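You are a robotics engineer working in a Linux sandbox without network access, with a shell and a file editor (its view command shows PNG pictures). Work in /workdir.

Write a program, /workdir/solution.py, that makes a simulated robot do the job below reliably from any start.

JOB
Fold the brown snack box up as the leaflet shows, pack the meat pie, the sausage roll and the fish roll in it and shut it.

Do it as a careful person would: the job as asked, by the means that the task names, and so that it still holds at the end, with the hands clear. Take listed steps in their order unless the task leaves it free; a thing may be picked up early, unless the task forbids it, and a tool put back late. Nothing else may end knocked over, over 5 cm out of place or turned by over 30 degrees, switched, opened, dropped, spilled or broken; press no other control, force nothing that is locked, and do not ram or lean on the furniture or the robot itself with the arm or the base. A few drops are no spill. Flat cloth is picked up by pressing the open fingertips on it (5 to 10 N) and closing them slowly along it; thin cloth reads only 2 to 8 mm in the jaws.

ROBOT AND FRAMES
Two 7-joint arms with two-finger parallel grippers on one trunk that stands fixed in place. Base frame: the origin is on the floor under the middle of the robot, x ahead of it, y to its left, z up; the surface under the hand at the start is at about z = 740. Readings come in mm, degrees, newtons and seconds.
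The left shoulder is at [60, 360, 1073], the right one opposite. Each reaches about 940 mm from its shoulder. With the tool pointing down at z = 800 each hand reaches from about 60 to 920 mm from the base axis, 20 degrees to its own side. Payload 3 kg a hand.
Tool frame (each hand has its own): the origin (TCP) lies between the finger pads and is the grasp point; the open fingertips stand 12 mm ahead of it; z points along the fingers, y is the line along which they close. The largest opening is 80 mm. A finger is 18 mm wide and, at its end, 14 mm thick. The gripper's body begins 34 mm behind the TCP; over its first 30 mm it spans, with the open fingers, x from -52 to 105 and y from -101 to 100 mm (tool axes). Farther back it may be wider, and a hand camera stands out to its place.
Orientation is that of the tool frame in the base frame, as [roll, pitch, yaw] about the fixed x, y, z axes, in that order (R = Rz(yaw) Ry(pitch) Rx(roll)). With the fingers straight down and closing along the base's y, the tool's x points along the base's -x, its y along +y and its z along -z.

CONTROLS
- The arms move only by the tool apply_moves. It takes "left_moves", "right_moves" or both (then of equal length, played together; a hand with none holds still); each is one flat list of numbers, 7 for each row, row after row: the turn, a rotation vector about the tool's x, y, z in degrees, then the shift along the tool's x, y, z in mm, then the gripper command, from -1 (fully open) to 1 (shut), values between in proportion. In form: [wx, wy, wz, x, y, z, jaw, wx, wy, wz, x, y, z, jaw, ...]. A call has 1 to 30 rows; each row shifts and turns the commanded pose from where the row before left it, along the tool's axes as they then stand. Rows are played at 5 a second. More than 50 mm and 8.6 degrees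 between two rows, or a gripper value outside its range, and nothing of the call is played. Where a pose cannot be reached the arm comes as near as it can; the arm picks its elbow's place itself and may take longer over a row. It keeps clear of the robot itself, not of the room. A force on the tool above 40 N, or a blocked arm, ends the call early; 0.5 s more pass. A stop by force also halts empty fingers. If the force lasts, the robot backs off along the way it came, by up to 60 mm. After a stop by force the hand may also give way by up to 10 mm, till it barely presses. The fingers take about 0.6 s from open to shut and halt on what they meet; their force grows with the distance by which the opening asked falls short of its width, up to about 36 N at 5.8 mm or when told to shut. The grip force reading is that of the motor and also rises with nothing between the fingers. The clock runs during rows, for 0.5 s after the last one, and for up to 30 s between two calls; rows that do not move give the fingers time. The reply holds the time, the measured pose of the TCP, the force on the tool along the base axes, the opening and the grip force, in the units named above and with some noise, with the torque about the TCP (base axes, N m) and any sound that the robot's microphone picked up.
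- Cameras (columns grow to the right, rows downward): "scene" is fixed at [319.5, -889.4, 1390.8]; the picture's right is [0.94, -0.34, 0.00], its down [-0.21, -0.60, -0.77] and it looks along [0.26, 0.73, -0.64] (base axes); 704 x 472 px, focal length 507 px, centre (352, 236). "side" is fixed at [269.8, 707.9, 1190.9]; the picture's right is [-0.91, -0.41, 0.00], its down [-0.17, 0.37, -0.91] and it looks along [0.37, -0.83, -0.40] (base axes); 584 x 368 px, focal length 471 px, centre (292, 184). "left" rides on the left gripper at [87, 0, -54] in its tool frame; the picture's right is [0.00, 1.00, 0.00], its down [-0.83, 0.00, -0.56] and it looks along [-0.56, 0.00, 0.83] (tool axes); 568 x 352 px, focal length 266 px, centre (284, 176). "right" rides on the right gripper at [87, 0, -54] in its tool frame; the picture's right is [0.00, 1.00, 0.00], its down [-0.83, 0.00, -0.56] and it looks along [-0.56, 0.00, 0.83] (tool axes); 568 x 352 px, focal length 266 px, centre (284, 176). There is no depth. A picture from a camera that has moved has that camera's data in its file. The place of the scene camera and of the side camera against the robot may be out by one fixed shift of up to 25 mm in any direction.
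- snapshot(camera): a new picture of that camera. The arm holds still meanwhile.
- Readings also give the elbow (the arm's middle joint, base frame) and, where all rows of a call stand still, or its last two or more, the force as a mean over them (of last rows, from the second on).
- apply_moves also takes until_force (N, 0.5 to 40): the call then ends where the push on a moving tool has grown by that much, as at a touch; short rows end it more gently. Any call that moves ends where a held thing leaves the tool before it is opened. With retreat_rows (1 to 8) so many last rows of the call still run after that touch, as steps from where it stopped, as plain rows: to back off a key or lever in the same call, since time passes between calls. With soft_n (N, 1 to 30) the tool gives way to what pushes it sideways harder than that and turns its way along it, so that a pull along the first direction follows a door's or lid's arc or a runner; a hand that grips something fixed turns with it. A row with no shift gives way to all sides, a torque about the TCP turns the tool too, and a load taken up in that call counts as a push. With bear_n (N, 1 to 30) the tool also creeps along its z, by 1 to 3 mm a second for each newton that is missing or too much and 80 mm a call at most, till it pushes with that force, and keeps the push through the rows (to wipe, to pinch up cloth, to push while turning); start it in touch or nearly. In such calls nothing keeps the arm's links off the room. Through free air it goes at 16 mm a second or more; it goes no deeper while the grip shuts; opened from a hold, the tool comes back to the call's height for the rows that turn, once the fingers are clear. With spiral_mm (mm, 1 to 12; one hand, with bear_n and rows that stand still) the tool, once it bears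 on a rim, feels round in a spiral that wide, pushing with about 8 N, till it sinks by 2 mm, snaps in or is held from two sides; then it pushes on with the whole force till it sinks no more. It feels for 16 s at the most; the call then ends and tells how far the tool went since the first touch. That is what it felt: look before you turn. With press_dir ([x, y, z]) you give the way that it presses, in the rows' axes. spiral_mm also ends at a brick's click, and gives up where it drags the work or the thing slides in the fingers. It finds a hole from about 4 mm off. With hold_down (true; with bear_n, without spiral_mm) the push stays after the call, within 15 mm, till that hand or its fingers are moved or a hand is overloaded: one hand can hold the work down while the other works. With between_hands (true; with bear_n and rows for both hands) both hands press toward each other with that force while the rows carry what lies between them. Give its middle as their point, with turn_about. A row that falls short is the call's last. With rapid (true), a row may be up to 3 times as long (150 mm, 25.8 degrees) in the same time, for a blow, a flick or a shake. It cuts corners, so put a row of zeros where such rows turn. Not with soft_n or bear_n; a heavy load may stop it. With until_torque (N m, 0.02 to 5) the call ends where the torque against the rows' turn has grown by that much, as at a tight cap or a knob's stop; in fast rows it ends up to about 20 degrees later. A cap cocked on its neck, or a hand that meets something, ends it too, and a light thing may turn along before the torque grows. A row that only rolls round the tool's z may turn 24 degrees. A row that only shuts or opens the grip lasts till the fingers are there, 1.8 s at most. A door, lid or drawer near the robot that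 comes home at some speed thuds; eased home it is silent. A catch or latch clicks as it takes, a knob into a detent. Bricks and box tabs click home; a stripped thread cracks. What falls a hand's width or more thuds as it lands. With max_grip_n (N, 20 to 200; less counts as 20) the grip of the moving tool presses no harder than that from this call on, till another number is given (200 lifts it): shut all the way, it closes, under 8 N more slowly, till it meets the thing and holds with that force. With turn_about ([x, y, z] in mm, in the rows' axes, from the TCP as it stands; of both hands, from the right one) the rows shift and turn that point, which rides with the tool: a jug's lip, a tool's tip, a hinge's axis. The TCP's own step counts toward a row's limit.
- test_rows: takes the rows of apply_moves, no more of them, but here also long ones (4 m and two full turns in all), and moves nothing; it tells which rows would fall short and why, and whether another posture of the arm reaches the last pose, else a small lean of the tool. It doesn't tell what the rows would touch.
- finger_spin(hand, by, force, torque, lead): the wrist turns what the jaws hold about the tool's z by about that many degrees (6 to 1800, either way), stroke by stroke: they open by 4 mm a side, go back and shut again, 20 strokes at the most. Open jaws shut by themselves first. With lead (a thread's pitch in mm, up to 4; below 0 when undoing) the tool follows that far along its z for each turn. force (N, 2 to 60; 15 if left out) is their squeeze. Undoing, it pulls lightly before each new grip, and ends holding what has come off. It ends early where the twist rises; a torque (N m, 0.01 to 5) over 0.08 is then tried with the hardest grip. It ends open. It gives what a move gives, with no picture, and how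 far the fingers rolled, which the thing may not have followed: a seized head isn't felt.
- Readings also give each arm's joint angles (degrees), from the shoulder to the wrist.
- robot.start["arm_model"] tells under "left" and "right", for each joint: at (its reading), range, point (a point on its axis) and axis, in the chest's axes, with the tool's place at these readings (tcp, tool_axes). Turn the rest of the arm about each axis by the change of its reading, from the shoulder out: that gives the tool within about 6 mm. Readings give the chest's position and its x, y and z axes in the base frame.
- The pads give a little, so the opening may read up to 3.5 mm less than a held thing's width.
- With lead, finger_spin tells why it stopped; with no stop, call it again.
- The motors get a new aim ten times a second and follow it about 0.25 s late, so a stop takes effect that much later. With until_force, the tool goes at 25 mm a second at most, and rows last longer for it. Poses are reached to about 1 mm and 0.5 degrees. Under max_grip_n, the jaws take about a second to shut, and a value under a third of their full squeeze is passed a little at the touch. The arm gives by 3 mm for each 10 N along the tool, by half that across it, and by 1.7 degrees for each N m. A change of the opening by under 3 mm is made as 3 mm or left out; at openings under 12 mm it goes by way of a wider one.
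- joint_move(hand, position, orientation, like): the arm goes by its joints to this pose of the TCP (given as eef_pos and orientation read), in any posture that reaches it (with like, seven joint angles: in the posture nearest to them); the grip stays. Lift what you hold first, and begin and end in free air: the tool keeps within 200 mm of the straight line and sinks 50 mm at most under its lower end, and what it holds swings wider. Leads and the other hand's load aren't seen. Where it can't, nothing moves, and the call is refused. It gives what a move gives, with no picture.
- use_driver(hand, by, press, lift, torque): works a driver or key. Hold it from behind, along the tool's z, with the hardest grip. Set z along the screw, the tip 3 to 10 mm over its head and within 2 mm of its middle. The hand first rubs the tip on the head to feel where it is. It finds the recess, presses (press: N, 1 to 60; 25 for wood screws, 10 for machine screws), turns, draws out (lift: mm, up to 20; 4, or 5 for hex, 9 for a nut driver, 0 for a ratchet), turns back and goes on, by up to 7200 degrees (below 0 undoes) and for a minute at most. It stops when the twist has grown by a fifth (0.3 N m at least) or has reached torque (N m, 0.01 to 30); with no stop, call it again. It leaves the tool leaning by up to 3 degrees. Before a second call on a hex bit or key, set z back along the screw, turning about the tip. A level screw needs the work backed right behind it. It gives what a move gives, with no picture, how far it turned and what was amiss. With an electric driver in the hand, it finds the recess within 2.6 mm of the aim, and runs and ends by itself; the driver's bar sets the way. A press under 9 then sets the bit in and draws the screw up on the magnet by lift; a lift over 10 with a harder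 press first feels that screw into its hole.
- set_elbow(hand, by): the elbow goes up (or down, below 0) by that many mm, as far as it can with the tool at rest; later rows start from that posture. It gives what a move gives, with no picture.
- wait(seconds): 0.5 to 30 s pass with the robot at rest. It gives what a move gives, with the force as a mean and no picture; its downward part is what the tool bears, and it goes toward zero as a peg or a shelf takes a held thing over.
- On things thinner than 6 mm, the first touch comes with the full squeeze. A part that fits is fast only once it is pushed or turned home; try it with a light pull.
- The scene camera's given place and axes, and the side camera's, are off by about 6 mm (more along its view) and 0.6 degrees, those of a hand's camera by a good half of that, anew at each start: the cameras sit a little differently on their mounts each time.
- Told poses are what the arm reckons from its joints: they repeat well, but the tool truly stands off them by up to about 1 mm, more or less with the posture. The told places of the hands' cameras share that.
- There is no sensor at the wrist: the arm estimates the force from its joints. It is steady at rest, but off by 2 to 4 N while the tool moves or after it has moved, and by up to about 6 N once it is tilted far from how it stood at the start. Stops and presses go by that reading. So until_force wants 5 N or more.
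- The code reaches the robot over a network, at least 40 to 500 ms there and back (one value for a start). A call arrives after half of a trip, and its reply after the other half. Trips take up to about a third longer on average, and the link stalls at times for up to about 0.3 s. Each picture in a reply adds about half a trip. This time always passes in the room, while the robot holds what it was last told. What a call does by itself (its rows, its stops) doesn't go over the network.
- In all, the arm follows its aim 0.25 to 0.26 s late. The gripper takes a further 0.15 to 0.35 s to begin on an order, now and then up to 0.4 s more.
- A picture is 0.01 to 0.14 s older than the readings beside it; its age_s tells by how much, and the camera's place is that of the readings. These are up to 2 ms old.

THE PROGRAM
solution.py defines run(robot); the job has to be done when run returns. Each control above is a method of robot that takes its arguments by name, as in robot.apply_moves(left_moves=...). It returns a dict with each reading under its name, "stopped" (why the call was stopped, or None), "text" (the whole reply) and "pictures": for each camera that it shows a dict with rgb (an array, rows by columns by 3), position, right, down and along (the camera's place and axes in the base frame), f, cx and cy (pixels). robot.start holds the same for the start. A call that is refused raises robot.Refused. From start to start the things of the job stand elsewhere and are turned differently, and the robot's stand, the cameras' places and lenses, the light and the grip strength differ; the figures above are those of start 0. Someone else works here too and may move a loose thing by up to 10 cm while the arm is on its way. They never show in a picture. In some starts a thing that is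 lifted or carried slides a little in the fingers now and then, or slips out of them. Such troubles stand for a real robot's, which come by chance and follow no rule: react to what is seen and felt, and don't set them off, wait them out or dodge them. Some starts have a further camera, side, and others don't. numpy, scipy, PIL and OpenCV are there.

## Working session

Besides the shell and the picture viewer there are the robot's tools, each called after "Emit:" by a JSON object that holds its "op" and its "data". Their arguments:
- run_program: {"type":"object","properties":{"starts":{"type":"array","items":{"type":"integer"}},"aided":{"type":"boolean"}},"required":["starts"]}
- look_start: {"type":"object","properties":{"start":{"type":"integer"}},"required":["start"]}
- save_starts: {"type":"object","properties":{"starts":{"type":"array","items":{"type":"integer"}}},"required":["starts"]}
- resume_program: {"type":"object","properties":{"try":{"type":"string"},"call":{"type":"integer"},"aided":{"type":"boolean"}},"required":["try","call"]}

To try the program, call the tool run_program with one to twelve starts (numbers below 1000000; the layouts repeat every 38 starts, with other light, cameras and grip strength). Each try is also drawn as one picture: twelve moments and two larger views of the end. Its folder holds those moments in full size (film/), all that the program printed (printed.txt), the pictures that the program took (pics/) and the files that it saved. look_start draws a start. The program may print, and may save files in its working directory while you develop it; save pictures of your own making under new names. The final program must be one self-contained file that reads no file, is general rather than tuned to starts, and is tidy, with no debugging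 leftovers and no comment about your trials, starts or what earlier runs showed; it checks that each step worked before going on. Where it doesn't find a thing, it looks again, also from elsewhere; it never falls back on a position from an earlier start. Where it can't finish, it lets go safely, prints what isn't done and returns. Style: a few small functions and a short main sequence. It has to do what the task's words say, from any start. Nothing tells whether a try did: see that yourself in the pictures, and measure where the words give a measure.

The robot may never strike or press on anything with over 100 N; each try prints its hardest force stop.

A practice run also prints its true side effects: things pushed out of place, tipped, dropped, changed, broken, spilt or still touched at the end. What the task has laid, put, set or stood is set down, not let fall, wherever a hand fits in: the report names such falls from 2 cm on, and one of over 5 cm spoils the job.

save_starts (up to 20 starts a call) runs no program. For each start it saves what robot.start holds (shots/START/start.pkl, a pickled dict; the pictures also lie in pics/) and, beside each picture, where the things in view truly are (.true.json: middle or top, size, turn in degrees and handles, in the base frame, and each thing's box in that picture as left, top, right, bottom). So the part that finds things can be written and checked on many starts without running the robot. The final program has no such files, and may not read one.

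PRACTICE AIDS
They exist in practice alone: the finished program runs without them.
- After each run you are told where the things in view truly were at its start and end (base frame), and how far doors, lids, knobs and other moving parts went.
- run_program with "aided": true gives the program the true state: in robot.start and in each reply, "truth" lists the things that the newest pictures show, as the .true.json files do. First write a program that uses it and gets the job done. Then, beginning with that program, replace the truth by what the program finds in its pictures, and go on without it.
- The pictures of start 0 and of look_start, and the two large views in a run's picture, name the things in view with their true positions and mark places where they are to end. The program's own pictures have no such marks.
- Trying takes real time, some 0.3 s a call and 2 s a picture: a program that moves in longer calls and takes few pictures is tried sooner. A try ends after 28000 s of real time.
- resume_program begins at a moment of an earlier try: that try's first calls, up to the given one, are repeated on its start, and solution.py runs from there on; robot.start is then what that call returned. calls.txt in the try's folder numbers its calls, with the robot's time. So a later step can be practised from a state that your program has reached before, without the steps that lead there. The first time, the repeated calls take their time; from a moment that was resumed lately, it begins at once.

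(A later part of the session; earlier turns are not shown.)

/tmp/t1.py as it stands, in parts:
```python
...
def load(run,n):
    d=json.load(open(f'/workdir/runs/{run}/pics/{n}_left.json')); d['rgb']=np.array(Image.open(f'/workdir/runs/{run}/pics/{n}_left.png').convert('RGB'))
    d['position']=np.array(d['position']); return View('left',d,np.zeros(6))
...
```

```bash
cd /workdir; sed -n 420,860p solution.py
```

```text
    def __init__(self, robot):
        super().__init__(robot)
        self.mounts = {hand: np.zeros(6) for hand in HANDS}
        self.box = np.zeros(3 + len(CREASES))
        self.edge, self.loaded, self.slips, self.packed = None, False, Counter(), {}

    def move(self, left=(), right=(), **options):
        return self.go(self.box[:3], left, right, **options)

    def angle(self, crease):
        return self.box[3 + CREASES.index(crease)]

    def view(self, hand):
        return View(hand, self.robot.snapshot(camera=hand)['pictures'][hand], self.mounts[hand])

    def views_from(self, left, right):
        self.rise(130)
        self.go(BASE, [within_reach('left', left)] * 2, [within_reach('right', right)] * 2)
        for hand, p in zip(HANDS, self.aim):
            if abs(self.reading[hand + '_joint angles'][2] - ELBOW_OUT) > 10:
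                self.swing(hand, BASE, p)
        return [self.view(hand) for hand in HANDS]

    def fit(self, views, expected):
        """Follow the box from its last state; the creases in `expected` may have come to any angle."""
        state = self.box.copy()
        slack = np.r_[30, 30, 10, np.where(np.abs(state[3:]) > 4, 2, 0.5)]
        places = {3 + CREASES.index(crease): angle for crease, angle in expected.items()}
        state[list(places)], slack[list(places)] = list(places.values()), 5
        state = settle(views, state)
        for k, angle in places.items():
            trials = [np.r_[state[:k], angle + off, state[k + 1:]] for off in np.arange(-angle - 20, 110 - angle, 4)]
            state = max([state] + trials, key=lambda trial: overlap(views, trial) - 6 * abs(trial[k] - angle))
        return fit_edges(views, settle(views, state), slack)

    def look(self, expected=None):
        """Find the box anew, from above its two ends or else from higher up."""
        expected = expected or {}
        views = self.views_from(*(in_base(HOME[hand], self.box[:3]) for hand in HANDS))
        state, support = self.fit(views, expected)
        if support < 70:
            views += self.views_from(*OVERVIEW)
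            self.box = search(views, state)
            state, support = self.fit(views, expected)
        if support < 70:
            raise Failed('the box is not to be seen')
        self.box = state


def survey(cell):
    """Find the flat card and the table's edge, and learn from the card how the cameras sit on the hands."""
    views = cell.views_from(*OVERVIEW)
    state = search(views, cell.box)
    x, y = min(state[0], 570), state[1]
    for left, right in ((0, -90), (-180, 0), (-90, 90)):
        views += cell.views_from(pose(x, y + 110, 220, left, gap=80), pose(x, y - 250, 220, right, gap=80))
    slack = np.r_[50, 50, 20, np.full(len(CREASES), 0.05)]
    for calibrate in (False, True, True):
        state, support = fit_edges(views, state, slack, calibrate)
    if support < 500:
        raise Failed('the flat card is not to be seen')
    cell.box = state
    cell.edge = min(np.percentile(view.ground(np.argwhere(view.green)[:, ::-1], 0)[:, 0], 0.1) for view in views[-2:])


# ---------------------------------------------------------------- moving the box about

def is_at(cell, goal, slack):
    return (np.abs(cell.box[:3] - goal) < slack).all()


CORNERS = np.array([(98, 171.5), (90.5, -349.5)])  # a finger in the flat card's inner corners, front and back


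def corner_finger(hand, corner, side, frames):
    """A finger in the near (-1) or far (1) corner, leaning as much as the arm needs to get there."""
    yaw = {'left': -180, 'right': 180}[hand] * (side > 0)
    for lean in (15, 25, 35):
        finger = level(pose(*corner * (side, 1), 0, yaw, ry=-lean * side), 1.6)
        if all(stretch(hand, in_base(finger, frame)) < 785 for frame in frames):
            return finger, True
    return finger, False


def plan_push(start, goal):
    """Push each end of the card from the side it needs. A front end too far for the left hand is fetched first."""
    need = (placed(CORNERS * (0, 1), goal) - placed(CORNERS * (0, 1), start))[:, 0]
    sides = np.where(need + 0.3 * need[::-1] > 0, -1, 1)  # a push at one end swings the other end back
    left, reached = corner_finger('left', CORNERS[0], sides[0], (start, goal))
    if reached:
        return {'left': left, 'right': corner_finger('right', CORNERS[1], sides[1], (start, goal))[0]}, goal
    return {'right': corner_finger('right', CORNERS[0], 1, [start])[0]}, np.r_[placed((-50, 0), start), start[2] + 16]


def push_card(cell, goal):
    start = cell.box[:3]
    fingers, goal = plan_push(start, goal)
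    if 'left' not in fingers:
        cell.go(BASE, [OVERVIEW[0]])
    spots = {hand: moved(p, *np.sign(p[:2]) * (7, 4)) for hand, p in fingers.items()}
    cell.move(**{hand: [moved(p, z=110), moved(p, z=35), moved(p, z=12)] for hand, p in spots.items()})
    if cell.move(**{hand: [moved(p, z=5), moved(p, z=2), p] for hand, p in spots.items()}, until_force=12):
        ways = {hand: [in_base(p, frame) for frame in np.linspace(start, goal, 12)] for hand, p in fingers.items()}
        if cell.go(BASE, **ways, step=9, until_force=15):
            cell.go(goal, **{hand: [moved(p, z=2), moved(p, z=20)] for hand, p in spots.items()})


def bring_to_edge(cell):
    """Lay the flat card along the table's edge, with its near side wall hanging over."""
    goal = np.array([cell.edge + 108, -115, 0])
    for _ in range(5):
        push_card(cell, goal)
        cell.look()
        if is_at(cell, goal - (20, 0, 0), (37, 30, 6)):
            return
    raise Failed('the card does not lie along the edge')


WALL_GRIP = pose(-91.5, 50, 32, -90, rx=-12)


def expect_card(cell, hand):
    opening = cell.reading[hand + '_opening']
    if not 1 < opening < 6:
        raise Failed(f'the fingers stand {opening} mm apart, so they do not hold the card')


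def take_wall(cell, hand, grip, gap=36, **other):
    """Close a hand on a standing wall, while the other one takes its own way."""
    above = moved(grip, back=55, gap=gap)
    cell.move(**{hand: [level(above, 130), above, moved(grip, gap=gap), grip, grip]}, **other)
    expect_card(cell, hand)


def leave_wall(grip, gap=30):
    return [moved(grip, gap=gap)] * 2 + [moved(grip, back=60, gap=gap)]


def shift(cell, x, y, angle=0):
    """Slide the box by its near wall to where the arms can do the next fold."""
    goal = np.array([x, y, angle], float)
    for _ in range(3):
        if is_at(cell, goal, (12, 22, 4)):
            return
        take_wall(cell, 'left', WALL_GRIP)
        frames = np.linspace(cell.box[:3], goal, int(np.abs(goal - cell.box[:3]) @ (1, 1, 5) / 20) + 2)
        cell.go(BASE, [in_base(moved(WALL_GRIP, z=1.5), frame) for frame in frames])
        cell.box[:3] = goal
        cell.move([WALL_GRIP, *leave_wall(WALL_GRIP)])
        cell.look()
    raise Failed('the box does not stay where it is put')


# ---------------------------------------------------------------- folding

def hover(holder):
    return [level(holder, z) for z in (130, 70, 30, 15, 10, 7)]


def press(holder, z=-2.5):
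    """Down onto the card; the arm gives, so that the depth sets the force."""
    return [level(holder, h) for h in (5.6, 4.8, 4, 3.2, *np.linspace(2.4, z, 5))]


def unpress(holder):
    return [level(holder, 2), level(holder, 7)]


def sweep(cell, way, back):
    """Fold a panel too far with the right hand, hold it till the crease takes the bend, and let it come back."""
    cell.move(right=way + [way[-1]] * 18, step=6)
    cell.move(right=back, step=20)


def arc(panel, start, end, step=4):
    poses = [panel.on(angle) for angle in np.linspace(start, end, int(abs(end - start) / step) + 1)]
    return [moved(p, z=max(6.2 - p[2], 0)) if start else p for p in poses]


def sweep_side(cell, side, holder, start):
    way = arc(side, start, 168)
    outside = moved(way[0], *22 * unit(side.way))
    cell.move(hover(holder), [level(outside, 130)] + [moved(outside, z=z) for z in (50, 20, 8, 3, 0)])
    cell.move(press(holder, -3))
    sweep(cell, way, arc(side, 160, 80, 8) + [side.at(35, 90, 25)])


def fold_near_side(cell):
    sweep_side(cell, Section(-91.5, 5, 180, 0, 53.2), pose(30, 75, 0, -180, rx=-12), 0)


def break_crease(cell, hands, grip, holder, depth, pivot, tilt, share):
    """Raise a panel that lies too flat to get under: hold it down and tip the rest of the box up about its crease."""
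    lifter, presser = hands
    take_wall(cell, lifter, grip, **{presser: hover(holder)})
    cell.move(**{presser: press(holder, depth)})
    way = [tipped(grip, pivot, part, share) for part in np.linspace((0, 0), tilt, 16)]
    cell.move(**{lifter: way[1:] + [way[-1]] * 15})
    expect_card(cell, lifter)
    cell.move(**{lifter: way[:6:-1] + [way[6]] * 3 + way[6::-1] + leave_wall(grip, 36),
                 presser: [level(holder, depth)] * 9 + unpress(holder) + [level(holder, 40)]})


def work_place(cell):
    x = max(495, cell.edge + 40)
    return x, -115 - 0.9 * (x - 495)


def crease_inner_wall(cell):
    shift(cell, *work_place(cell))
    break_crease(cell, ('right', 'left'), pose(-93.5, -58, 35, 90, rx=20), pose(35, 157, 0, -90), -1.5,
                 (0, 149.5, HALF), (-48, 0), 0.7)


def fold_far_side(cell):
    if cell.angle('far side') < 9:
        shift(cell, *work_place(cell))
        break_crease(cell, ('left', 'right'), pose(-94, 70, 38, -90, ry=-4), pose(108, -75, 0, 180, ry=20), -0.5,
                     (91.5, 0, HALF), (0, 44), 0.65)
        cell.look({'far side': 16})
    sweep_side(cell, Section(91.5, -35, 0, 180, 53.2), pose(-25, 35, 0, 0, rx=-12), 15)


def turn_ear(cell, hands, holder, sx, sy):
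    """Take an ear of a standing side and turn it in about its upright crease."""
    turner, presser = hands

    def at(angle):
        spot = placed((0, 45 * sy), (91.5 * sx, 93.2 * sy, angle * sx * sy))
        yaw = sx * sy * (angle - 90) - 180 * (sx < 0 < sy)  # the left wrist has more room turned the other way round
        return pose(*spot, 25, yaw)
    around = moved(at(0), x=18 * sx, gap=60)
    cell.move(**{turner: [level(around, 130), moved(around, z=55), around], presser: [level(holder, 7)]})
    cell.move(**{presser: press(holder, 0)})
    cell.move(**{turner: [moved(at(0), x=x * sx, gap=gap) for x, gap in ((12, 44), (6, 28), (0, 16), (0, 0), (0, 0))]})
    expect_card(cell, turner)
    angles = *np.linspace(0, 144, 19), *[144] * 15, *np.linspace(144, 82, 9)
    cell.move(**{turner: [at(angle) for angle in angles]})
    expect_card(cell, turner)
    cell.move(**{turner: leave_wall(at(82), 24), presser: unpress(holder)})


def turn_ears(cell, hands, holder, end, sy):
    cell.move(**{hands[1]: hover(holder)[:3]})
    for side, sx in (('far', 1), ('near', -1)):
        ear = 3 + CREASES.index(f'{side} {end} ear')
        if cell.box[ear] < 60:
            turn_ear(cell, hands, holder, sx, sy)
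            cell.box[ear] = 80


def turn_front_ears(cell):
    turn_ears(cell, ('left', 'right'), pose(0, -180, 0, 90), 'front', 1)


def turn_back_ears(cell):
    turn_ears(cell, ('right', 'left'), pose(0, 134, 0, -90, rx=-10), 'back', -1)


LID_HOLDER = pose(0, -230, 0, 90, rx=10)
FRONT = Section(0, 0, 90, 0)


def fold_inner_wall(cell):
    wall = Section(0, 149.5, 90, 0, 59.5, offset=14)

    def on(angle):
        p = wall.on(angle, 6, np.interp(angle, (0, 20, 70, 100), (5, 12, 12, 16)))
        return moved(p, z=max(4.5 - p[2], 0))
    outside = moved(on(8), y=14)
    cell.move([level(outside, 130), moved(outside, z=30), moved(outside, z=5), moved(on(8), y=10)], hover(LID_HOLDER))
    cell.move(right=press(LID_HOLDER, -3))
    cell.move([on(angle) for angle in range(8, 153, 4)] + [on(152)] * 15, step=5)
    cell.move([on(angle) for angle in range(145, 80, -10)] + [FRONT.at(182, 85, 0, 0)], step=12)


def raise_front_wall(cell):
    def grip(front, inner):
        y, z = (96.5, HALF) + 53 * unit(front) + 50 * unit(front + inner)
        return moved(pose(0, y, z, 0, rx=0.55 * (front + inner - 90)), back=-8)
    take_wall(cell, 'left', grip(0, 85), 40, right=hover(LID_HOLDER))
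    cell.move(right=press(LID_HOLDER, -3.5))
    angles = *np.linspace((0, 85), (88, 55), 25), *[(88, 55)] * 15, *np.linspace((88, 55), (50, 80), 9)
    cell.move([grip(*pair) for pair in angles] + leave_wall(grip(50, 80)))


def jaws(y, z, lean, gap):
    """Jaws astride the front wall, with the tip of the outer finger's pad at (y, z)."""
    return FRONT.at(y, z, lean, -gap / 2, gap)


def lock_tabs(cell):
    """The tabs drag on the floor. Rocking the shut jaws lifts them along, and they drop in when the grip eases."""
    for _ in range(8):
        for lean in (0, 0, 7, 14, 7, 0):
            cell.move([moved(jaws(98, 14, lean, cell.reading['left_opening']), gap=0)] * 3)
        cell.move([jaws(99, 14, 0, 14)] * 5)
        if cell.clicks >= 2:
            return
    raise Failed('the tabs do not click in')


def roll_inner_wall(cell):
    """Straddle the two walls, roll the inner one over the ears and down, and lock it."""
    if cell.clicks >= 2:
        return
    holder = pose(0, -135, 0, 90, rx=20)
    keys = [((142, 39, 20, 80), 0), ((96, 42, 25, 80), 12), ((97, 42, 42, 80), 5), ((97, 42, 42, 48), 8),
            ((97, 39, 12, 40), 2), ((97, 32, 0, 36), 1), ((97, 13, 0, 36), 5), ((97, 13, 0, 26), 3)]
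    cell.move([jaws(150, 130, 15, 80), jaws(150, 60, 20, 80), jaws(*keys[0][0])], hover(holder))
    cell.move(right=press(holder, -1))
    cell.move([jaws(*key) for (a, _), (b, n) in zip(keys, keys[1:]) for key in np.linspace(a, b, n + 1)[1:]], step=8)
    lock_tabs(cell)
    cell.move(leave_wall(jaws(99, 14, 0, 14)), unpress(holder))


def hold_by_wall(depth):
    return [moved(WALL_GRIP, z=-z) for z in range(1, depth + 1)]


def tuck_back_ears(cell):
    """The ears have sprung back; now that the sides are locked, push them well in, out of the back wall's way."""
    shift(cell, max(560, cell.edge + 100), -10)
    take_wall(cell, 'left', WALL_GRIP)
    cell.move(hold_by_wall(3))
    for sx in (1, -1):
        def at(angle):
            spot = placed((HALF * sx, -46), (91.5 * sx, -93.2, -angle * sx)) - (14 * sx, 9)
            return pose(*spot, 36, 90, rx=12)
        cell.move(right=[level(at(62), 100)] + [at(angle) for angle in np.linspace(62, 170, 15)] + [at(170)] * 15
                  + [at(angle) for angle in np.linspace(170, 86, 7)] + [level(at(86), 90)])
    cell.move([WALL_GRIP, *leave_wall(WALL_GRIP)])


def raise_back_wall(cell):
    """Tip the box forward to get a finger under the lid's end, and swing lid and back wall up as one."""
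    back = Section(0, -96.6, -90, -90, 280.4)

    def on(angle):
        return back.on(angle, np.interp(angle, (25, 70), (55, 20)), 22)
    tips = [tipped(WALL_GRIP, (0, 97.85, 0), (-angle, 0)) for angle in (0, 2, 4, 6, 8)]
    outside = moved(on(9), y=-35, z=3)
    take_wall(cell, 'left', WALL_GRIP, right=[pose(0, -400, 170, -90, rx=30), moved(outside, z=60), outside])
    cell.move(tips + tips[-1:])
    cell.move(right=[on(9)], step=8)
    cell.move(tips[::-1] + hold_by_wall(6))
    cell.move(right=[on(angle) for angle in (*np.linspace(9, 93, 34), *[93] * 10, *range(88, 59, -5))]
              + [moved(on(60), y=-90), moved(on(60), y=-90, z=50)])
    cell.move([WALL_GRIP, *leave_wall(WALL_GRIP)], [pose(0, -350, 280, 0)])


def fold_on_lid(cell, panel, holder, top, depth=-6, ajar=13, posture=None):
    """Press the lid down flat, with a finger of the other hand under the panel, and sweep the panel over."""
    def on_lid(angle):
        y, z = (-96.6, HALF) + (-96.6 - holder[1]) * unit(180 - angle) + HALF * unit(90 - angle)
        return level(moved(holder, y=y - holder[1]), z + 1)
    way = arc(panel, 24, top)
    outside = moved(way[0], *24 * unit(panel.way))
    high = pose(*outside[:2], 220, panel.yaw)
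    waiting = pose(holder[0], -20, 220, holder[3])
    if posture:
        cell.move([waiting], [pose(*HOME['right'][:4])])
        cell.swing('right', cell.box[:3], high, posture)
    cell.move([waiting], [high, moved(high, z=-85), moved(outside, z=15)])
    cell.move([moved(on_lid(36), z=60)] + [on_lid(angle) for angle in np.linspace(36, ajar, 9)])
    cell.move(right=[moved(outside, z=4), (outside + way[0]) / 2, way[0]])
    cell.move([on_lid(angle) for angle in np.linspace(ajar, 1, 10)] + press(holder, depth),
              list(np.linspace(way[0], way[2], 10)))
    away = panel.at(70, 100, 0)
    sweep(cell, way[2:], arc(panel, top - 8, top / 2, 8) + [panel.at(40, 70, 10), away, moved(away, y=-110, z=110)])
    cell.move([on_lid(angle) for angle in (0, 2, 6, 12, 20, 28, 36)] + [level(on_lid(36), 200), waiting])
    if posture:
        cell.swing('right', cell.box[:3], HOME['right'])


def fold_near_wing(cell):
    x = max(497, cell.edge + 35)
    shift(cell, x, 0.4 * (x - 497), 36)
    fold_on_lid(cell, Section(-87.1, -238, 180, 0, 44.5), pose(25, -220, 0, -180, rx=-12), 170,
                posture=(-80, 65, 85, 140, -80, 60, 15))


def fold_far_wing(cell):
    shift(cell, max(500, cell.edge + 55), -25)
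    fold_on_lid(cell, Section(87.1, -240, 0, 180, 44.5), pose(-25, -220, 0, 0, rx=-12), 170)


def fold_flap(cell):
    """Only so far that the flap keeps its spring: that is what holds the lid shut."""
    fold_on_lid(cell, Section(0, -332.6, -90, 90, 44), pose(0, -220, 0, -90, rx=-12), 103, depth=-3.8, ajar=8)


# ---------------------------------------------------------------- pastries

# The rim is the height of the outline seen from above, the gaps are the gentlest and the firmest opening to grip with,
# and the give is how far, in pixels of the hand's camera, it may settle in a sound grip.
Pastry = namedtuple('Pastry', 'width height slenderness rim slot gaps give')
PASTRIES = {'meat pie': Pastry(57, 26, 2.0, 7.5, (-34, 19, -90), (52.6, 50), 3),
            'sausage roll': Pastry(38, 27, 2.9, 19, (41, 23, -90), (36.2, 34.2), 7),
            'fish roll': Pastry(30, 25, 3.9, 17, (8, -60, 0), (28.3, 26.9), 5)}
LOW, HIGH = 38, 72  # the heights that take a pastry over the others and over the box's wall


def footprint(place, length=115, width=55):
    return placed(np.mgrid[-0.5:0.5:11j, -0.5:0.5:9j].reshape(2, -1).T * (length, width), place)


def offset(place, other):
    """How far the other place is off: along, across and turned."""
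    return np.abs([*placed(other[:2] - place[:2], (0, 0, -place[2])), (other[2] - place[2] + 90) % 180 - 90])


def distance(place):
    return np.linalg.norm(place[:2] - SHOULDER['left'])


def grasp_at(place, gap):
    """The grasp in a pastry's frame. Far from the shoulder the hand has to lean back to get there."""
    x, y = SHOULDER['left'] - place[:2]
    lean = np.degrees(np.arcsin(np.clip((distance(place) - 790) / 219, 0, 0.4)))
    return level(pose(0, 0, 0, 0, *lean * unit(np.degrees(np.arctan2(y, x)) - place[2] + 90), gap), 2.5)


def vantage_views(cell):
    for x, y in ((0, 250), (60, 450), (0, 0), (200, 250)):
        cell.rise(130)
        cell.go(BASE, [pose(cell.edge + x, y, 380, 0, gap=80)] * 2)
        yield cell.view('left')


def unlikeness(blob, kind):
    return abs(blob.slenderness - PASTRIES[kind].slenderness)


def from_box(cell, slot):
    return np.r_[placed(slot[:2], cell.box[:3]), cell.box[2] + slot[2]]


def unpacked(cell, view):
    packed = [from_box(cell, slot) for slot in cell.packed.values()]
    return [blob for blob in blobs(view, cell.box)
```

```bash
cd /workdir; grep -n -i "stop\|limit" runs/134_start130/calls.txt | cut -c1-260 | tail -20; wc -l runs/134_start130/calls.txt; ls runs/134_start130/pics | tail -40
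```

```text
481 runs/134_start130/calls.txt
461_left.json
461_left.png
463_left.json
463_left.png
468_left.json
468_left.png
471_left.json
471_left.png
476_left.json
476_left.png
478_left.json
478_left.png
480_left.json
480_left.png
486_left.json
486_left.png
489_left.json
489_left.png
492_left.json
492_left.png
494_left.json
494_left.png
497_left.json
497_left.png
503_left.json
503_left.png
505_left.json
505_left.png
507_left.json
507_left.png
512_left.json
512_left.png
517_left.json
517_left.png
518_right.json
518_right.png
535_left.json
535_left.png
536_right.json
536_right.png
```

```bash
cd /workdir; sed -n 860,1224p solution.py
```

```text
    return [blob for blob in blobs(view, cell.box)
            if all((offset(place, blob.place) > (30, 20, 20)).any() for place in packed)]


def sight(cell, place):
    """The kind and place of the pastry nearest to where one is expected."""
    view = cell.view('left')
    seen = [blob for blob in unpacked(cell, view) if np.linalg.norm(blob.place[:2] - place[:2]) < 130]
    if not seen:
        return None, place
    blob = min(seen, key=lambda blob: np.linalg.norm(blob.place[:2] - place[:2]))
    kind = min(PASTRIES, key=partial(unlikeness, blob))
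    middle = view.ground(view.project(np.r_[blob.place[:2], 12]), PASTRIES[kind].rim)
    return kind, np.r_[middle, place[2] + (blob.place[2] - place[2] + 90) % 180 - 90]


def rake_in(cell, kind, place):
    """Drag in a pastry that is too far off to be lifted, with the fingertips on its top. Returns its new place."""
    x, y = place[:2] - SHOULDER['left']
    ray = np.r_[SHOULDER['left'], np.degrees(np.arctan2(y, x))]
    way = [level(pose(out, 0, 0, -180, ry=np.interp(out, (780, 890), (-15, -47))), PASTRIES[kind].height - 4)
           for out in np.linspace(min(distance(place) + 15, 906), 782, 27)]
    cell.go(ray, [moved(way[-1], z=120), *(moved(way[0], z=z) for z in (50, 20, 8, 4, 2, 0, 0)), *way, way[-1]])
    cell.rise(130)
    return np.r_[placed((782, 0), ray), place[2]]


def close_in(cell, place, kinds):
    """Come down over a pastry of one of these kinds, aiming anew till it is seen right under the open jaws."""
    for _ in range(7):
        above = moved(level(grasp_at(place, 80), 30), back=120)
        cell.go(BASE, [within_reach('left', in_base(above, place), 865)] * 2)
        kind, found = sight(cell, place)
        if (offset(place, found) > (30, 30, 20)).any():
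            place = found
            continue
        if kind not in kinds:
            break
        if distance(found) > 798:
            place = rake_in(cell, kind, found)
            continue
        grasp = grasp_at(found, PASTRIES[kind].width + 18)
        cell.go(found, [level(grasp, 100), level(grasp, 62)])
        cell.go(found, [level(grasp, 42)] * 2, until_force=6)
        check, place = sight(cell, found)
        if check and (offset(found, place) < (12, 5, 8)).all():
            return kind, found
        cell.rise(130)
    return None, place


def covered(points, pastries):
    return any((np.abs(placed(points - place[:2], (0, 0, -place[2]))) < (58, width / 2)).all(1).any()
               for place, width, _ in pastries)


def make_room(cell, pastry, seen):
    """Push a pastry along its length if a neighbour lies where the fingers have to go. Returns its place."""
    (place, width, _), others = pastry, [other for other in seen if other is not pastry]
    ends = [end for end in (1, -1) if not covered(footprint(place, 230, 26) + 25 * end * unit(place[2]), others)]
    if not ends or not covered(footprint(place, 22, width + 44), others):
        return place
    end = min(ends, key=lambda end: np.linalg.norm(placed((80 * end, 0), place) - (cell.edge + 150, 330)))
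    finger = moved(grasp_at(np.r_[placed((-80 * end, 0), place), place[2]], 12), x=-80 * end, z=2)
    cell.go(place, [moved(finger, z=130), moved(finger, z=40)])
    if lower(cell, place, finger):
        cell.go(place, [moved(finger, x=94 * end)], until_force=8)
    cell.rise(130)
    return np.r_[placed((80 * end, 0), place), place[2]]


def lower(cell, frame, p, short=8):
    """Go down to a pose, or to a touch that little short of it. Returns False where something is in the way."""
    for _ in range(3):
        if cell.go(frame, [p, p], until_force=6):
            return True
        cell.go(BASE, [moved(cell.aim[0], z=1.5)])
        if cell.aim[0, 2] < p[2] + short:
            return True
    return False


def straddle(cell, kind, place):
    """Lower the open jaws round the pastry under them. Returns their pose in its frame."""
    grasp = grasp_at(place, PASTRIES[kind].width + 18)
    if not lower(cell, place, grasp):
        raise Failed(f'something is in the way beside the {kind}')
    return np.r_[0, 0, cell.aim[0, 2], grasp[3:]]


def pastry_end(cell):
    """How far the pastry between the jaws reaches up the hand camera's picture. That stays while it is held."""
    view = cell.view('left')
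    x, y = int(view.picture['cx']), int(view.picture['cy'])
    strip = view.warm[y + 60:y - 115:-1, x - 20:x + 20].mean(1)
    return (strip * np.cumprod(ndimage.maximum_filter1d(strip, 5) > 0.2)).sum()


def pinch(cell, grasp, gap):
    """Close the jaws from this base pose to about that gap. Returns the opening to go on asking for.

    Jaws that are stopped short of their order press on hard, which a slim roll does not stand. For these they make
    their smallest step, 3 mm, from right beside it, and the order is eased while they are under way.
    """
    if gap > 45:
        cell.go(BASE, [moved(grasp, gap=gap)] * 9)
        return np.clip(cell.reading['left_opening'], gap - 1.5, gap)
    cell.go(BASE, [moved(grasp, gap=gap + 5.6)])
    cell.go(BASE, [moved(grasp, gap=cell.reading['left_opening'] - 2.5)])
    eased = cell.reading['left_opening'] - 1.25
    cell.go(BASE, [moved(grasp, z=1, gap=eased - 1.2)] + [moved(grasp, z=z, gap=eased) for z in (0, 1, 0)])
    return eased


def take(cell, kind, place):
    """Grip the pastry under the open jaws and try the hold with a low bounce. Returns the grasp and the pastry's end.

    Where it stays behind, the next grip is closer. Where the pie tips, that also goes toward the end that sank.
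    """
    width, *_, gaps, give = PASTRIES[kind]
    grasp = straddle(cell, kind, place)
    for _ in range(6):
        grasp[6] = pinch(cell, in_base(grasp, place), np.interp(cell.slips[kind], (0, 7), gaps))
        end, cell.loaded = pastry_end(cell), True
        cell.go(place, [moved(grasp, z=z) for z in (3, 5, 19, 19, 5, 5, 19, 19, 19, 19)])
        change = pastry_end(cell) - end
        if abs(change) < give:
            return grasp, end
        cell.slips[kind] += 1
        loose = moved(grasp, gap=width + 18)
        grasp[0] += 2 * np.sign(change) * (kind == 'meat pie' and change < 19)
        cell.go(place, [moved(loose, z=z, gap=grasp[6]) for z in (13, 8, 5, 3, 1, 0)] + [loose] * 3
                + [moved(grasp, gap=width + 18)] * 2)
        cell.loaded = False
    raise Failed(f'the {kind} does not stay in the fingers')


def glide(start, end, pace):
    """Steps that ease off from the start and in to the end."""
    rows = 4 + int(np.max(np.abs(end - start) / pace))
    return [start + share * (end - start) for share in np.sin(np.linspace(0, np.pi / 2, rows)[1:]) ** 2]


def carry(cell, grasp, place, goal, height=LOW):
    lifted = moved(grasp, z=height)
    rise = glide(cell.aim[0], in_base(lifted, place), 5)
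    cell.go(BASE, rise + [in_base(lifted, frame) for frame in glide(place, goal, (16, 16, 8))])


def transfer(cell, kind, place, goal, height=LOW, floor=0., halt=None):
    """Carry a pastry at this height and set it down on a floor of that height, or else take it back.

    With a halt, it stays low up to there, where the hold is looked at once more.
    """
    grasp, end = take(cell, kind, place)
    if halt is not None:
        carry(cell, grasp, place, halt)
        if abs(pastry_end(cell) - end) > 2.5 * PASTRIES[kind].give:
            cell.slips[kind] += 1
            carry(cell, grasp, halt, place)
            raise Failed(f'the {kind} has slipped')
    carry(cell, grasp, place if halt is None else halt, goal, height)
    if not lower(cell, goal, moved(grasp, z=floor + 2), 21):
        carry(cell, grasp, goal, place, height)
        raise Failed(f'something lies where the {kind} has to go')
    loose, cell.loaded = moved(cell.aim[0], gap=PASTRIES[kind].width + 7), False
    cell.go(BASE, [loose, loose, level(loose, 80)], step=20)


def work_zone(cell):
    """The part of the table that the card and the hands go over while the box is folded."""
    far = max(500, cell.edge + 105) + 210
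    card = np.vstack(outlines(cell.box))[:, :2]
    corners = [(300, -600), (far, -600), (far, 150), (300, 150), placed((125, 195), cell.box[:3])]
    return cv2.convexHull(np.vstack([card, corners]).astype(np.float32))


def in_the_way(place, zone, margin):
    near = max(cv2.pointPolygonTest(zone, point.tolist(), True) for point in footprint(place)) > -margin
    return near or distance(place) > 800 - margin


def parking_spot(view, place, width, zone):
    spots = np.insert(np.mgrid[400:880:12, 0:660:12].reshape(2, -1).T, 2, -90, axis=1)
    for margin in (40, 0):
        for spot in spots[np.linalg.norm(spots[:, :2] - place[:2], axis=1).argsort()]:
            ground = np.insert(footprint(spot, 135 + margin, width + 54 + margin), 2, 0, axis=1)
            if sample(view.green, view.project(ground)).min() > 0.5 and not in_the_way(spot, zone, 38):
                return spot.astype(float)
    raise Failed('there is no free spot on the table')


def clear_table(cell):
    """Set aside the pastries that lie where the card has to go, or too far off to be packed with the hand upright."""
    zone = work_zone(cell)
    for _ in range(7):
        for view in vantage_views(cell):
            seen = blobs(view, cell.box)
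            if len(seen) >= len(PASTRIES):
                break
        blocking = [pastry for pastry in seen if in_the_way(pastry.place, zone, 18)]
        if not blocking:
            return
        pastry = max(blocking, key=lambda pastry: pastry.place[1])
        kind, place = close_in(cell, make_room(cell, pastry, seen), PASTRIES)
        if kind:
            transfer(cell, kind, place, parking_spot(view, place, PASTRIES[kind].width, zone))
    raise Failed('a pastry is still in the way')


def fetch(cell, kind):
    for view in vantage_views(cell):
        seen = unpacked(cell, view)
        for pastry in sorted(seen, key=partial(unlikeness, kind=kind)):
            found, place = close_in(cell, make_room(cell, pastry, seen), [kind])
            if found:
                return place
    raise Failed(f'the {kind} is not to be seen')


def is_packed(cell, kind):
    """Look whether the pastry lies inside the walls and leaves room for those still to come; if so, note where."""
    slot, width = from_box(cell, PASTRIES[kind].slot), PASTRIES[kind].width
    cell.go(slot, [pose(0, 0, 150, 0, gap=80)] * 2)
    seen, place = sight(cell, slot)
    place = np.r_[placed(place[:2] - cell.box[:2], (0, 0, -cell.box[2])), place[2] - cell.box[2]]
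    taken = [covered(footprint(other.slot, 70, other.width - 16), [(place, width, 0)])
             for name, other in PASTRIES.items() if name not in (kind, *cell.packed)]
    if seen == kind and not any(taken) and (np.abs(footprint(place, 90, width - 16)) < (92, 96)).all():
        cell.packed[kind] = place
    return kind in cell.packed


def pack(cell, kind):
    shift(cell, max(500, cell.edge + 105), -25)
    cell.move(right=[pose(20, -420, 250, 90, gap=80)])
    if is_packed(cell, kind):
        return
    slot, place = PASTRIES[kind].slot, fetch(cell, kind)
    halt = from_box(cell, (slot[0], 170, slot[2]))
    transfer(cell, kind, place, from_box(cell, slot), HIGH, 2 * HALF, halt if place[1] > halt[1] else None)
    if not is_packed(cell, kind):
        raise Failed(f'the {kind} does not lie in its place')


# ---------------------------------------------------------------- shutting

def lid_point(angle, s, off=0.):
    """(y, z) of the lid's outer face, s from its crease, with the back wall upright."""
    return (-96.4, 54.35) + s * unit(90 - angle) + (HALF + off) * unit(180 - angle)


def on_lid_back(angle, off=0):
    s = np.interp(angle, (0, 42, 60), (165, 90, 55))
    return Section(0, 0, 90, 90).at(*lid_point(angle, s, off), -np.interp(angle, (0, 30), (38, 28)), -9)


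def on_flap(lid, flap, s=25, off=0):
    point = lid_point(lid, 183, -HALF) + s * unit(90 - lid - flap) + (HALF + off) * unit(180 - lid - flap)
    return Section(0, 0, 90, -90).at(*point, 22)


def astride_lid(angle, out=0, up=0, gap=60):
    """Open jaws over the box's back edge: one finger steadies the back wall and the other one bears on the lid."""
    rest = 90 - angle
    lean = rest + np.degrees(np.arcsin((unit(rest) @ (12.35, 0.9) + HALF) / gap))
    return FRONT.at(-97 - out, 42 + up, -lean, gap / 2, gap)


def swing_lid_over(cell):
    lid = Section(0, -96.6, -90, 90, 236)
    way = [lid.on(angle, np.interp(angle, (25, 70), (55, 35)), 18) for angle in np.linspace(17, 90, 22)]
    grip = pose(91.5, 55, 38, -90, rx=-38)
    take_wall(cell, 'left', grip, 24,
              right=[pose(0, -420, 230, 90, rx=20), moved(way[0], y=-70, z=60), moved(way[0], y=-50), way[0]])
    cell.move([moved(grip, z=-z) for z in (1, 2, 3)])
    cell.move(right=way + [on_lid_back(angle) for angle in np.linspace(0, 42, 15)])
    clear = moved(grip, back=35, gap=24)
    cell.move([grip, *leave_wall(grip, 24)[:2], clear, moved(clear, y=90, z=20, gap=0), pose(0, 160, 140, -90, rx=-22)])
    cell.move(right=[on_lid_back(angle) for angle in (*np.linspace(42, 60, 9), *[60] * 5)])


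def shut_lid(cell):
    """Swing the lid over, steer its flap in behind the front wall, and press it home."""
    swing_lid_over(cell)
    cell.move([on_flap(60, 58, off=off) for off in (25, 8, 2)] + [on_flap(60, 66), on_flap(60, 75)])
    cell.move(right=[moved(on_lid_back(60), y=-20, z=25), astride_lid(57, 25, 45), astride_lid(57, 12, 8),
                     astride_lid(58, 4), astride_lid(60), astride_lid(60)])
    course = ((61, 83, 25), (62, 90, 27), (64, 96, 29), (66, 102, 30), (68, 104, 30), (70, 105, 30), (72, 105, 30),
              (74, 105, 30), (76, 105, 30), (78, 103, 26), (80, 100, 21), (82, 97, 15))
    cell.move([on_flap(*key) for key in course], [astride_lid(key[0]) for key in course], step=4)
    cell.move([on_flap(82, 97, 15, off) for off in (2, 4, 8, 16)] + [pose(0, 160, 90, -90, rx=-22)])
    cell.move(right=[astride_lid(angle) for angle in (*range(83, 93), *[92] * 15, 90, 86)]
              + [astride_lid(82, 3), astride_lid(80, 15, 10), astride_lid(80, 40, 100)])


# ---------------------------------------------------------------- the job

def ears(side, angle):
    return {f'{side} {end} ear': angle for end in ('front', 'back')}


STEPS = [  # what is done, how, and the angles at which the creases should rest after it
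    ('find the card', survey, None),
    ('clear the table', clear_table, None),
    ('lay the card along the edge', bring_to_edge, None),
    ('fold up the near side', fold_near_side, {'near side': 89, **ears('near', -32)}),
    ('loosen the crease of the inner wall', crease_inner_wall, {'inner wall': 16}),
    ('fold up the far side', fold_far_side, {'far side': 88, **ears('far', -26)}),
    ('turn in the front ears', turn_front_ears, {'near front ear': 80, 'far front ear': 80}),
    ('turn in the back ears', turn_back_ears, {'near back ear': 80, 'far back ear': 80}),
    ('fold the inner wall', fold_inner_wall, {'inner wall': 84}),
    ('raise the front wall', raise_front_wall, {'front wall': 49, 'inner wall': 82}),
    ('roll the inner wall over', roll_inner_wall, {'front wall': 90, 'inner wall': 180, 'near side': 90, 'far side': 90,
                                                   'near front ear': 90, 'far front ear': 90}),
    ('tuck in the back ears', tuck_back_ears, {'near back ear': 96, 'far back ear': 96}),
    ('raise the back wall', raise_back_wall, {'back wall': 26}),
    ('fold the near wing', fold_near_wing, {'back wall': 24, 'near wing': 95}),
    ('fold the far wing', fold_far_wing, {'back wall': 24, 'far wing': 95}),
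    ('fold the flap', fold_flap, {'back wall': 24, 'flap': 58}),
    ('pack the meat pie', partial(pack, kind='meat pie'), None),
    ('pack the sausage roll', partial(pack, kind='sausage roll'), None),
    ('pack the fish roll', partial(pack, kind='fish roll'), {}),
    ('shut the lid', shut_lid, {'back wall': 90, 'lid': 90, 'flap': 90})]


def attempt(cell, name, action, expected):
    """Do a step and check it; where it went wrong, let go, look at how things stand and try again."""
    for _ in range(4):
        try:
            action(cell)
            if expected is not None:
                cell.look(expected)
            wrong = [crease for crease, angle in (expected or {}).items()
                     if angle > 0 and abs(cell.angle(crease) - angle) > min(14, angle / 2)]
            if not wrong:
                return True
            print(f'Could not {name}: the {wrong[0]} stands at {cell.angle(wrong[0]):.0f} degrees.')
        except (Failed, cell.robot.Refused) as trouble:
            print(f'Could not {name}: {trouble}.')
            recover(cell)
    return False


def recover(cell):
    """Set down a pastry that is still held, open both hands, draw them back and look at the box."""
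    with contextlib.suppress(Failed, cell.robot.Refused):
        if cell.loaded:
            cell.loaded = False
            cell.go(BASE, [level(cell.aim[0], 4)], until_force=6)
        loose = [moved(p, gap=min(max(p[6] + 12, 24), 80)) for p in cell.aim]
        cell.go(BASE, *([p, p, moved(p, back=40)] for p in loose))
    with contextlib.suppress(Failed, cell.robot.Refused):
        if cell.edge:
            cell.look()


def run(robot):
    cell = Cell(robot)
    for k, step in enumerate(STEPS):
        if not attempt(cell, *step):
            print('Not done:', ', '.join(name for name, *_ in STEPS[k:]) + '.')
            return
    print('The box is folded, packed and shut.')
```

```bash
cd /workdir; sed -n 375,481p runs/134_start130/calls.txt | cut -c1-220
```

```text
375 918.0 s apply_moves
376 920.2 s apply_moves
377 920.6 s snapshot
378 923.7 s apply_moves
379 924.0 s snapshot
380 927.7 s apply_moves
381 929.0 s apply_moves
382 930.6 s apply_moves
383 932.9 s apply_moves
384 933.2 s snapshot
385 935.5 s apply_moves
386 937.0 s apply_moves
387 938.9 s apply_moves
388 940.1 s apply_moves
389 942.2 s apply_moves
390 943.6 s joint_move
391 944.9 s joint_move
392 945.2 s snapshot
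393 945.8 s snapshot
394 948.0 s apply_moves
395 950.2 s apply_moves
396 950.6 s snapshot
397 951.9 s apply_moves
398 955.4 s apply_moves
399 955.8 s snapshot
400 959.4 s apply_moves
401 959.8 s snapshot
402 961.5 s apply_moves
403 963.4 s apply_moves
404 963.8 s snapshot
405 966.7 s apply_moves
406 968.2 s apply_moves
407 969.8 s apply_moves
408 972.0 s apply_moves
409 972.3 s snapshot
410 976.0 s apply_moves
411 976.4 s snapshot
412 979.9 s apply_moves
413 981.2 s apply_moves
414 982.8 s apply_moves
415 985.0 s apply_moves
416 985.4 s snapshot
417 988.5 s apply_moves
418 988.9 s snapshot
419 992.6 s apply_moves
420 994.0 s apply_moves
421 995.6 s apply_moves
422 997.5 s apply_moves
423 997.8 s snapshot
424 1001.0 s apply_moves
425 1001.4 s snapshot
426 1005.4 s apply_moves
427 1005.8 s snapshot
428 1011.2 s apply_moves
429 1015.0 s apply_moves
430 1016.0 s apply_moves
431 1018.5 s apply_moves
432 1020.0 s apply_moves
433 1020.3 s snapshot
434 1021.7 s apply_moves
435 1025.1 s apply_moves
436 1025.5 s snapshot
437 1026.8 s apply_moves
438 1030.2 s apply_moves
439 1030.5 s snapshot
440 1034.2 s apply_moves
441 1034.6 s snapshot
442 1036.3 s apply_moves
443 1038.2 s apply_moves
444 1038.5 s snapshot
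445 1041.4 s apply_moves
446 1043.0 s apply_moves
447 1044.6 s apply_moves
448 1046.4 s apply_moves
449 1046.7 s snapshot
450 1049.8 s apply_moves
451 1050.2 s snapshot
452 1056.6 s apply_moves
453 1056.9 s snapshot
454 1063.2 s apply_moves
455 1066.9 s apply_moves
456 1069.4 s apply_moves
457 1070.9 s apply_moves
458 1071.2 s snapshot
459 1072.5 s apply_moves
460 1076.0 s apply_moves
461 1079.1 s joint_move
462 1080.3 s joint_move
463 1080.6 s snapshot
464 1081.2 s snapshot
465 1085.8 s apply_moves
466 1087.2 s apply_moves
467 1094.1 s apply_moves
468 1096.5 s apply_moves
469 1099.9 s apply_moves
470 1103.6 s apply_moves
471 1105.6 s apply_moves
472 1109.9 s apply_moves
473 1115.4 s apply_moves
474 1117.5 s apply_moves
475 1124.5 s apply_moves
476 1125.8 s apply_moves
477 1126.8 s apply_moves
478 1130.2 s apply_moves
479 1132.0 s joint_move
480 1132.3 s snapshot
481 1132.9 s snapshot
```

```bash
cd /workdir; cat dev/mont.py; ls runs/134_start130/pics | grep png | awk '{printf "%s ", $0}'; echo; grep -c snapshot runs/134_start130/calls.txt; grep -n snapshot runs/134_start130/calls.txt | awk '{print NR": "$1" "$2}' | sed -n 55,120p | tr '\n' ';'
```

```text
import sys,glob
from PIL import Image, ImageDraw
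# usage: mont.py run pattern cols scale [first last] [crop l t r b]
run=sorted(glob.glob('/workdir/runs/*'))[-1] if sys.argv[1]=='-' else glob.glob(f'/workdir/runs/{sys.argv[1]}*')[0]
fs=sorted(f for f in glob.glob(f'{run}/pics/*.png') if any(p in f.split('/')[-1] for p in sys.argv[2].split(',')))
if sys.argv[2]=='film': fs=sorted(glob.glob(f'{run}/film/*.png'))
cols=int(sys.argv[3]); sc=float(sys.argv[4])
if len(sys.argv)>6: fs=fs[int(sys.argv[5]):(int(sys.argv[6]) or None)]
ims=[]
for f in fs:
    im=Image.open(f).convert('RGB')
    if len(sys.argv)>7: im=im.crop(tuple(int(v) for v in sys.argv[7:11]))
    im=im.resize((int(im.width*sc),int(im.height*sc)),Image.LANCZOS); ImageDraw.Draw(im).text((2,2),f.split('/')[-1],fill=(255,255,0)); ims.append(im)
w=max(i.width for i in ims); h=max(i.height for i in ims)
W=Image.new('RGB',(w*cols,h*((len(ims)+cols-1)//cols)))
for i,im in enumerate(ims): W.paste(im,((i%cols)*w,(i//cols)*h))
W.save('/workdir/dev/t.png'); print(run,len(ims),W.size)
000_left.png 000_right.png 000_scene.png 000_side.png 006_left.png 007_right.png 012_left.png 013_right.png 018_left.png 019_right.png 024_left.png 025_right.png 029_left.png 032_left.png 035_left.png 041_left.png 044_left.png 052_left.png 054_left.png 058_left.png 063_left.png 066_left.png 071_left.png 074_left.png 082_left.png 085_left.png 088_left.png 094_left.png 097_left.png 103_left.png 105_left.png 111_left.png 113_left.png 122_left.png 131_left.png 132_right.png 146_left.png 147_right.png 155_left.png 156_right.png 165_left.png 166_right.png 175_left.png 176_right.png 185_left.png 186_right.png 206_left.png 207_right.png 226_left.png 227_right.png 236_left.png 237_right.png 246_left.png 247_right.png 273_left.png 274_right.png 280_left.png 281_right.png 292_left.png 293_right.png 305_left.png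 306_right.png 314_left.png 315_right.png 330_left.png 331_right.png 339_left.png 340_right.png 353_left.png 354_right.png 366_left.png 367_right.png 373_left.png 374_right.png 377_left.png 380_left.png 382_left.png 385_left.png 389_left.png 391_left.png 395_left.png 398_left.png 401_left.png 403_left.png 405_left.png 412_left.png 415_left.png 418_left.png 420_left.png 423_left.png 428_left.png 430_left.png 435_left.png 444_left.png 445_right.png 448_left.png 451_left.png 453_left.png 456_left.png 461_left.png 463_left.png 468_left.png 471_left.png 476_left.png 478_left.png 480_left.png 486_left.png 489_left.png 492_left.png 494_left.png 497_left.png 503_left.png 505_left.png 507_left.png 512_left.png 517_left.png 518_right.png 535_left.png 536_right.png 
115
55: 249:249 601.7;56: 250:250 602.2;57: 261:261 641.1;58: 262:262 641.7;59: 269:269 657.1;60: 270:270 657.8;61: 284:284 708.7;62: 285:285 709.2;63: 292:292 727.3;64: 293:293 727.8;65: 305:305 773.2;66: 306:306 773.9;67: 317:317 810.0;68: 318:318 810.6;69: 324:324 822.0;70: 325:325 822.6;71: 328:328 827.3;72: 331:331 832.4;73: 333:333 836.6;74: 336:336 840.8;75: 339:339 847.1;76: 341:341 850.6;77: 345:345 858.9;78: 348:348 863.7;79: 351:351 871.0;80: 353:353 874.4;81: 355:355 881.6;82: 361:361 895.9;83: 364:364 899.0;84: 367:367 904.2;85: 369:369 908.3;86: 372:372 912.2;87: 377:377 920.6;88: 379:379 924.0;89: 384:384 933.2;90: 392:392 945.2;91: 393:393 945.8;92: 396:396 950.6;93: 399:399 955.8;94: 401:401 959.8;95: 404:404 963.8;96: 409:409 972.3;97: 411:411 976.4;98: 416:416 985.4;99: 418:418 988.9;100: 423:423 997.8;101: 425:425 1001.4;102: 427:427 1005.8;103: 433:433 1020.3;104: 436:436 1025.5;105: 439:439 1030.5;106: 441:441 1034.6;107: 444:444 1038.5;108: 449:449 1046.7;109: 451:451 1050.2;110: 453:453 1056.9;111: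 458:458 1071.2;112: 463:463 1080.6;113: 464:464 1081.2;114: 480:480 1132.3;115: 481:481 1132.9;
```

```bash
cd /workdir; python - <<'E'
from PIL import Image, ImageDraw
import json
names=['415','418','420','423','428','430','435','444','448','451','453','456','461','463','468','471','476','478','480','486','512']
ims=[]
for n in names:
    im=Image.open(f'runs/134_start130/pics/{n}_left.png').convert('RGB')
    j=json.load(open(f'runs/134_start130/pics/{n}_left.json'))
    print(n, j.get('position'), [round(v,2) for v in j.get('along')])
    im=im.resize((426,264),Image.LANCZOS); ImageDraw.Draw(im).text((2,2),n,fill=(255,255,0)); ims.append(im)
W=Image.new('RGB',(426*4,264*6))
for i,im in enumerate(ims): W.paste(im,((i%4)*426,(i//4)*264))
W.save('dev/t.png')
E
```

```text
415 [572.1, 86.3, 955.3] [0.01, -0.56, -0.83]
418 [340.9, 251.1, 1185.9] [0.56, -0.0, -0.83]
420 [531.5, 340.2, 956.1] [0.0, -0.56, -0.83]
423 [530.8, 339.6, 847.9] [0.01, -0.56, -0.83]
428 [530.2, 340.0, 808.9] [0.01, -0.56, -0.83]
430 [530.3, 340.1, 827.5] [0.01, -0.56, -0.83]
435 [530.5, 340.3, 808.4] [0.01, -0.56, -0.83]
444 [430.4, 212.6, 1024.6] [0.01, -0.57, -0.82]
448 [570.3, 86.7, 954.4] [0.01, -0.56, -0.83]
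451 [342.3, 249.9, 1186.1] [0.56, 0.01, -0.83]
453 [531.6, 339.9, 955.8] [0.0, -0.56, -0.83]
456 [531.0, 340.5, 847.7] [0.01, -0.56, -0.83]
461 [531.1, 340.6, 808.7] [0.01, -0.56, -0.83]
463 [530.8, 340.1, 827.1] [0.01, -0.56, -0.83]
468 [530.8, 340.4, 808.1] [0.01, -0.56, -0.83]
471 [530.9, 340.5, 827.1] [0.01, -0.56, -0.83]
476 [531.2, 340.4, 808.8] [0.01, -0.56, -0.83]
478 [530.8, 340.2, 827.5] [0.01, -0.56, -0.83]
480 [568.7, 234.0, 845.6] [0.01, -0.56, -0.83]
486 [569.9, 86.8, 955.5] [0.01, -0.56, -0.83]
512 [452.3, -83.4, 954.5] [0.56, 0.0, -0.83]
```

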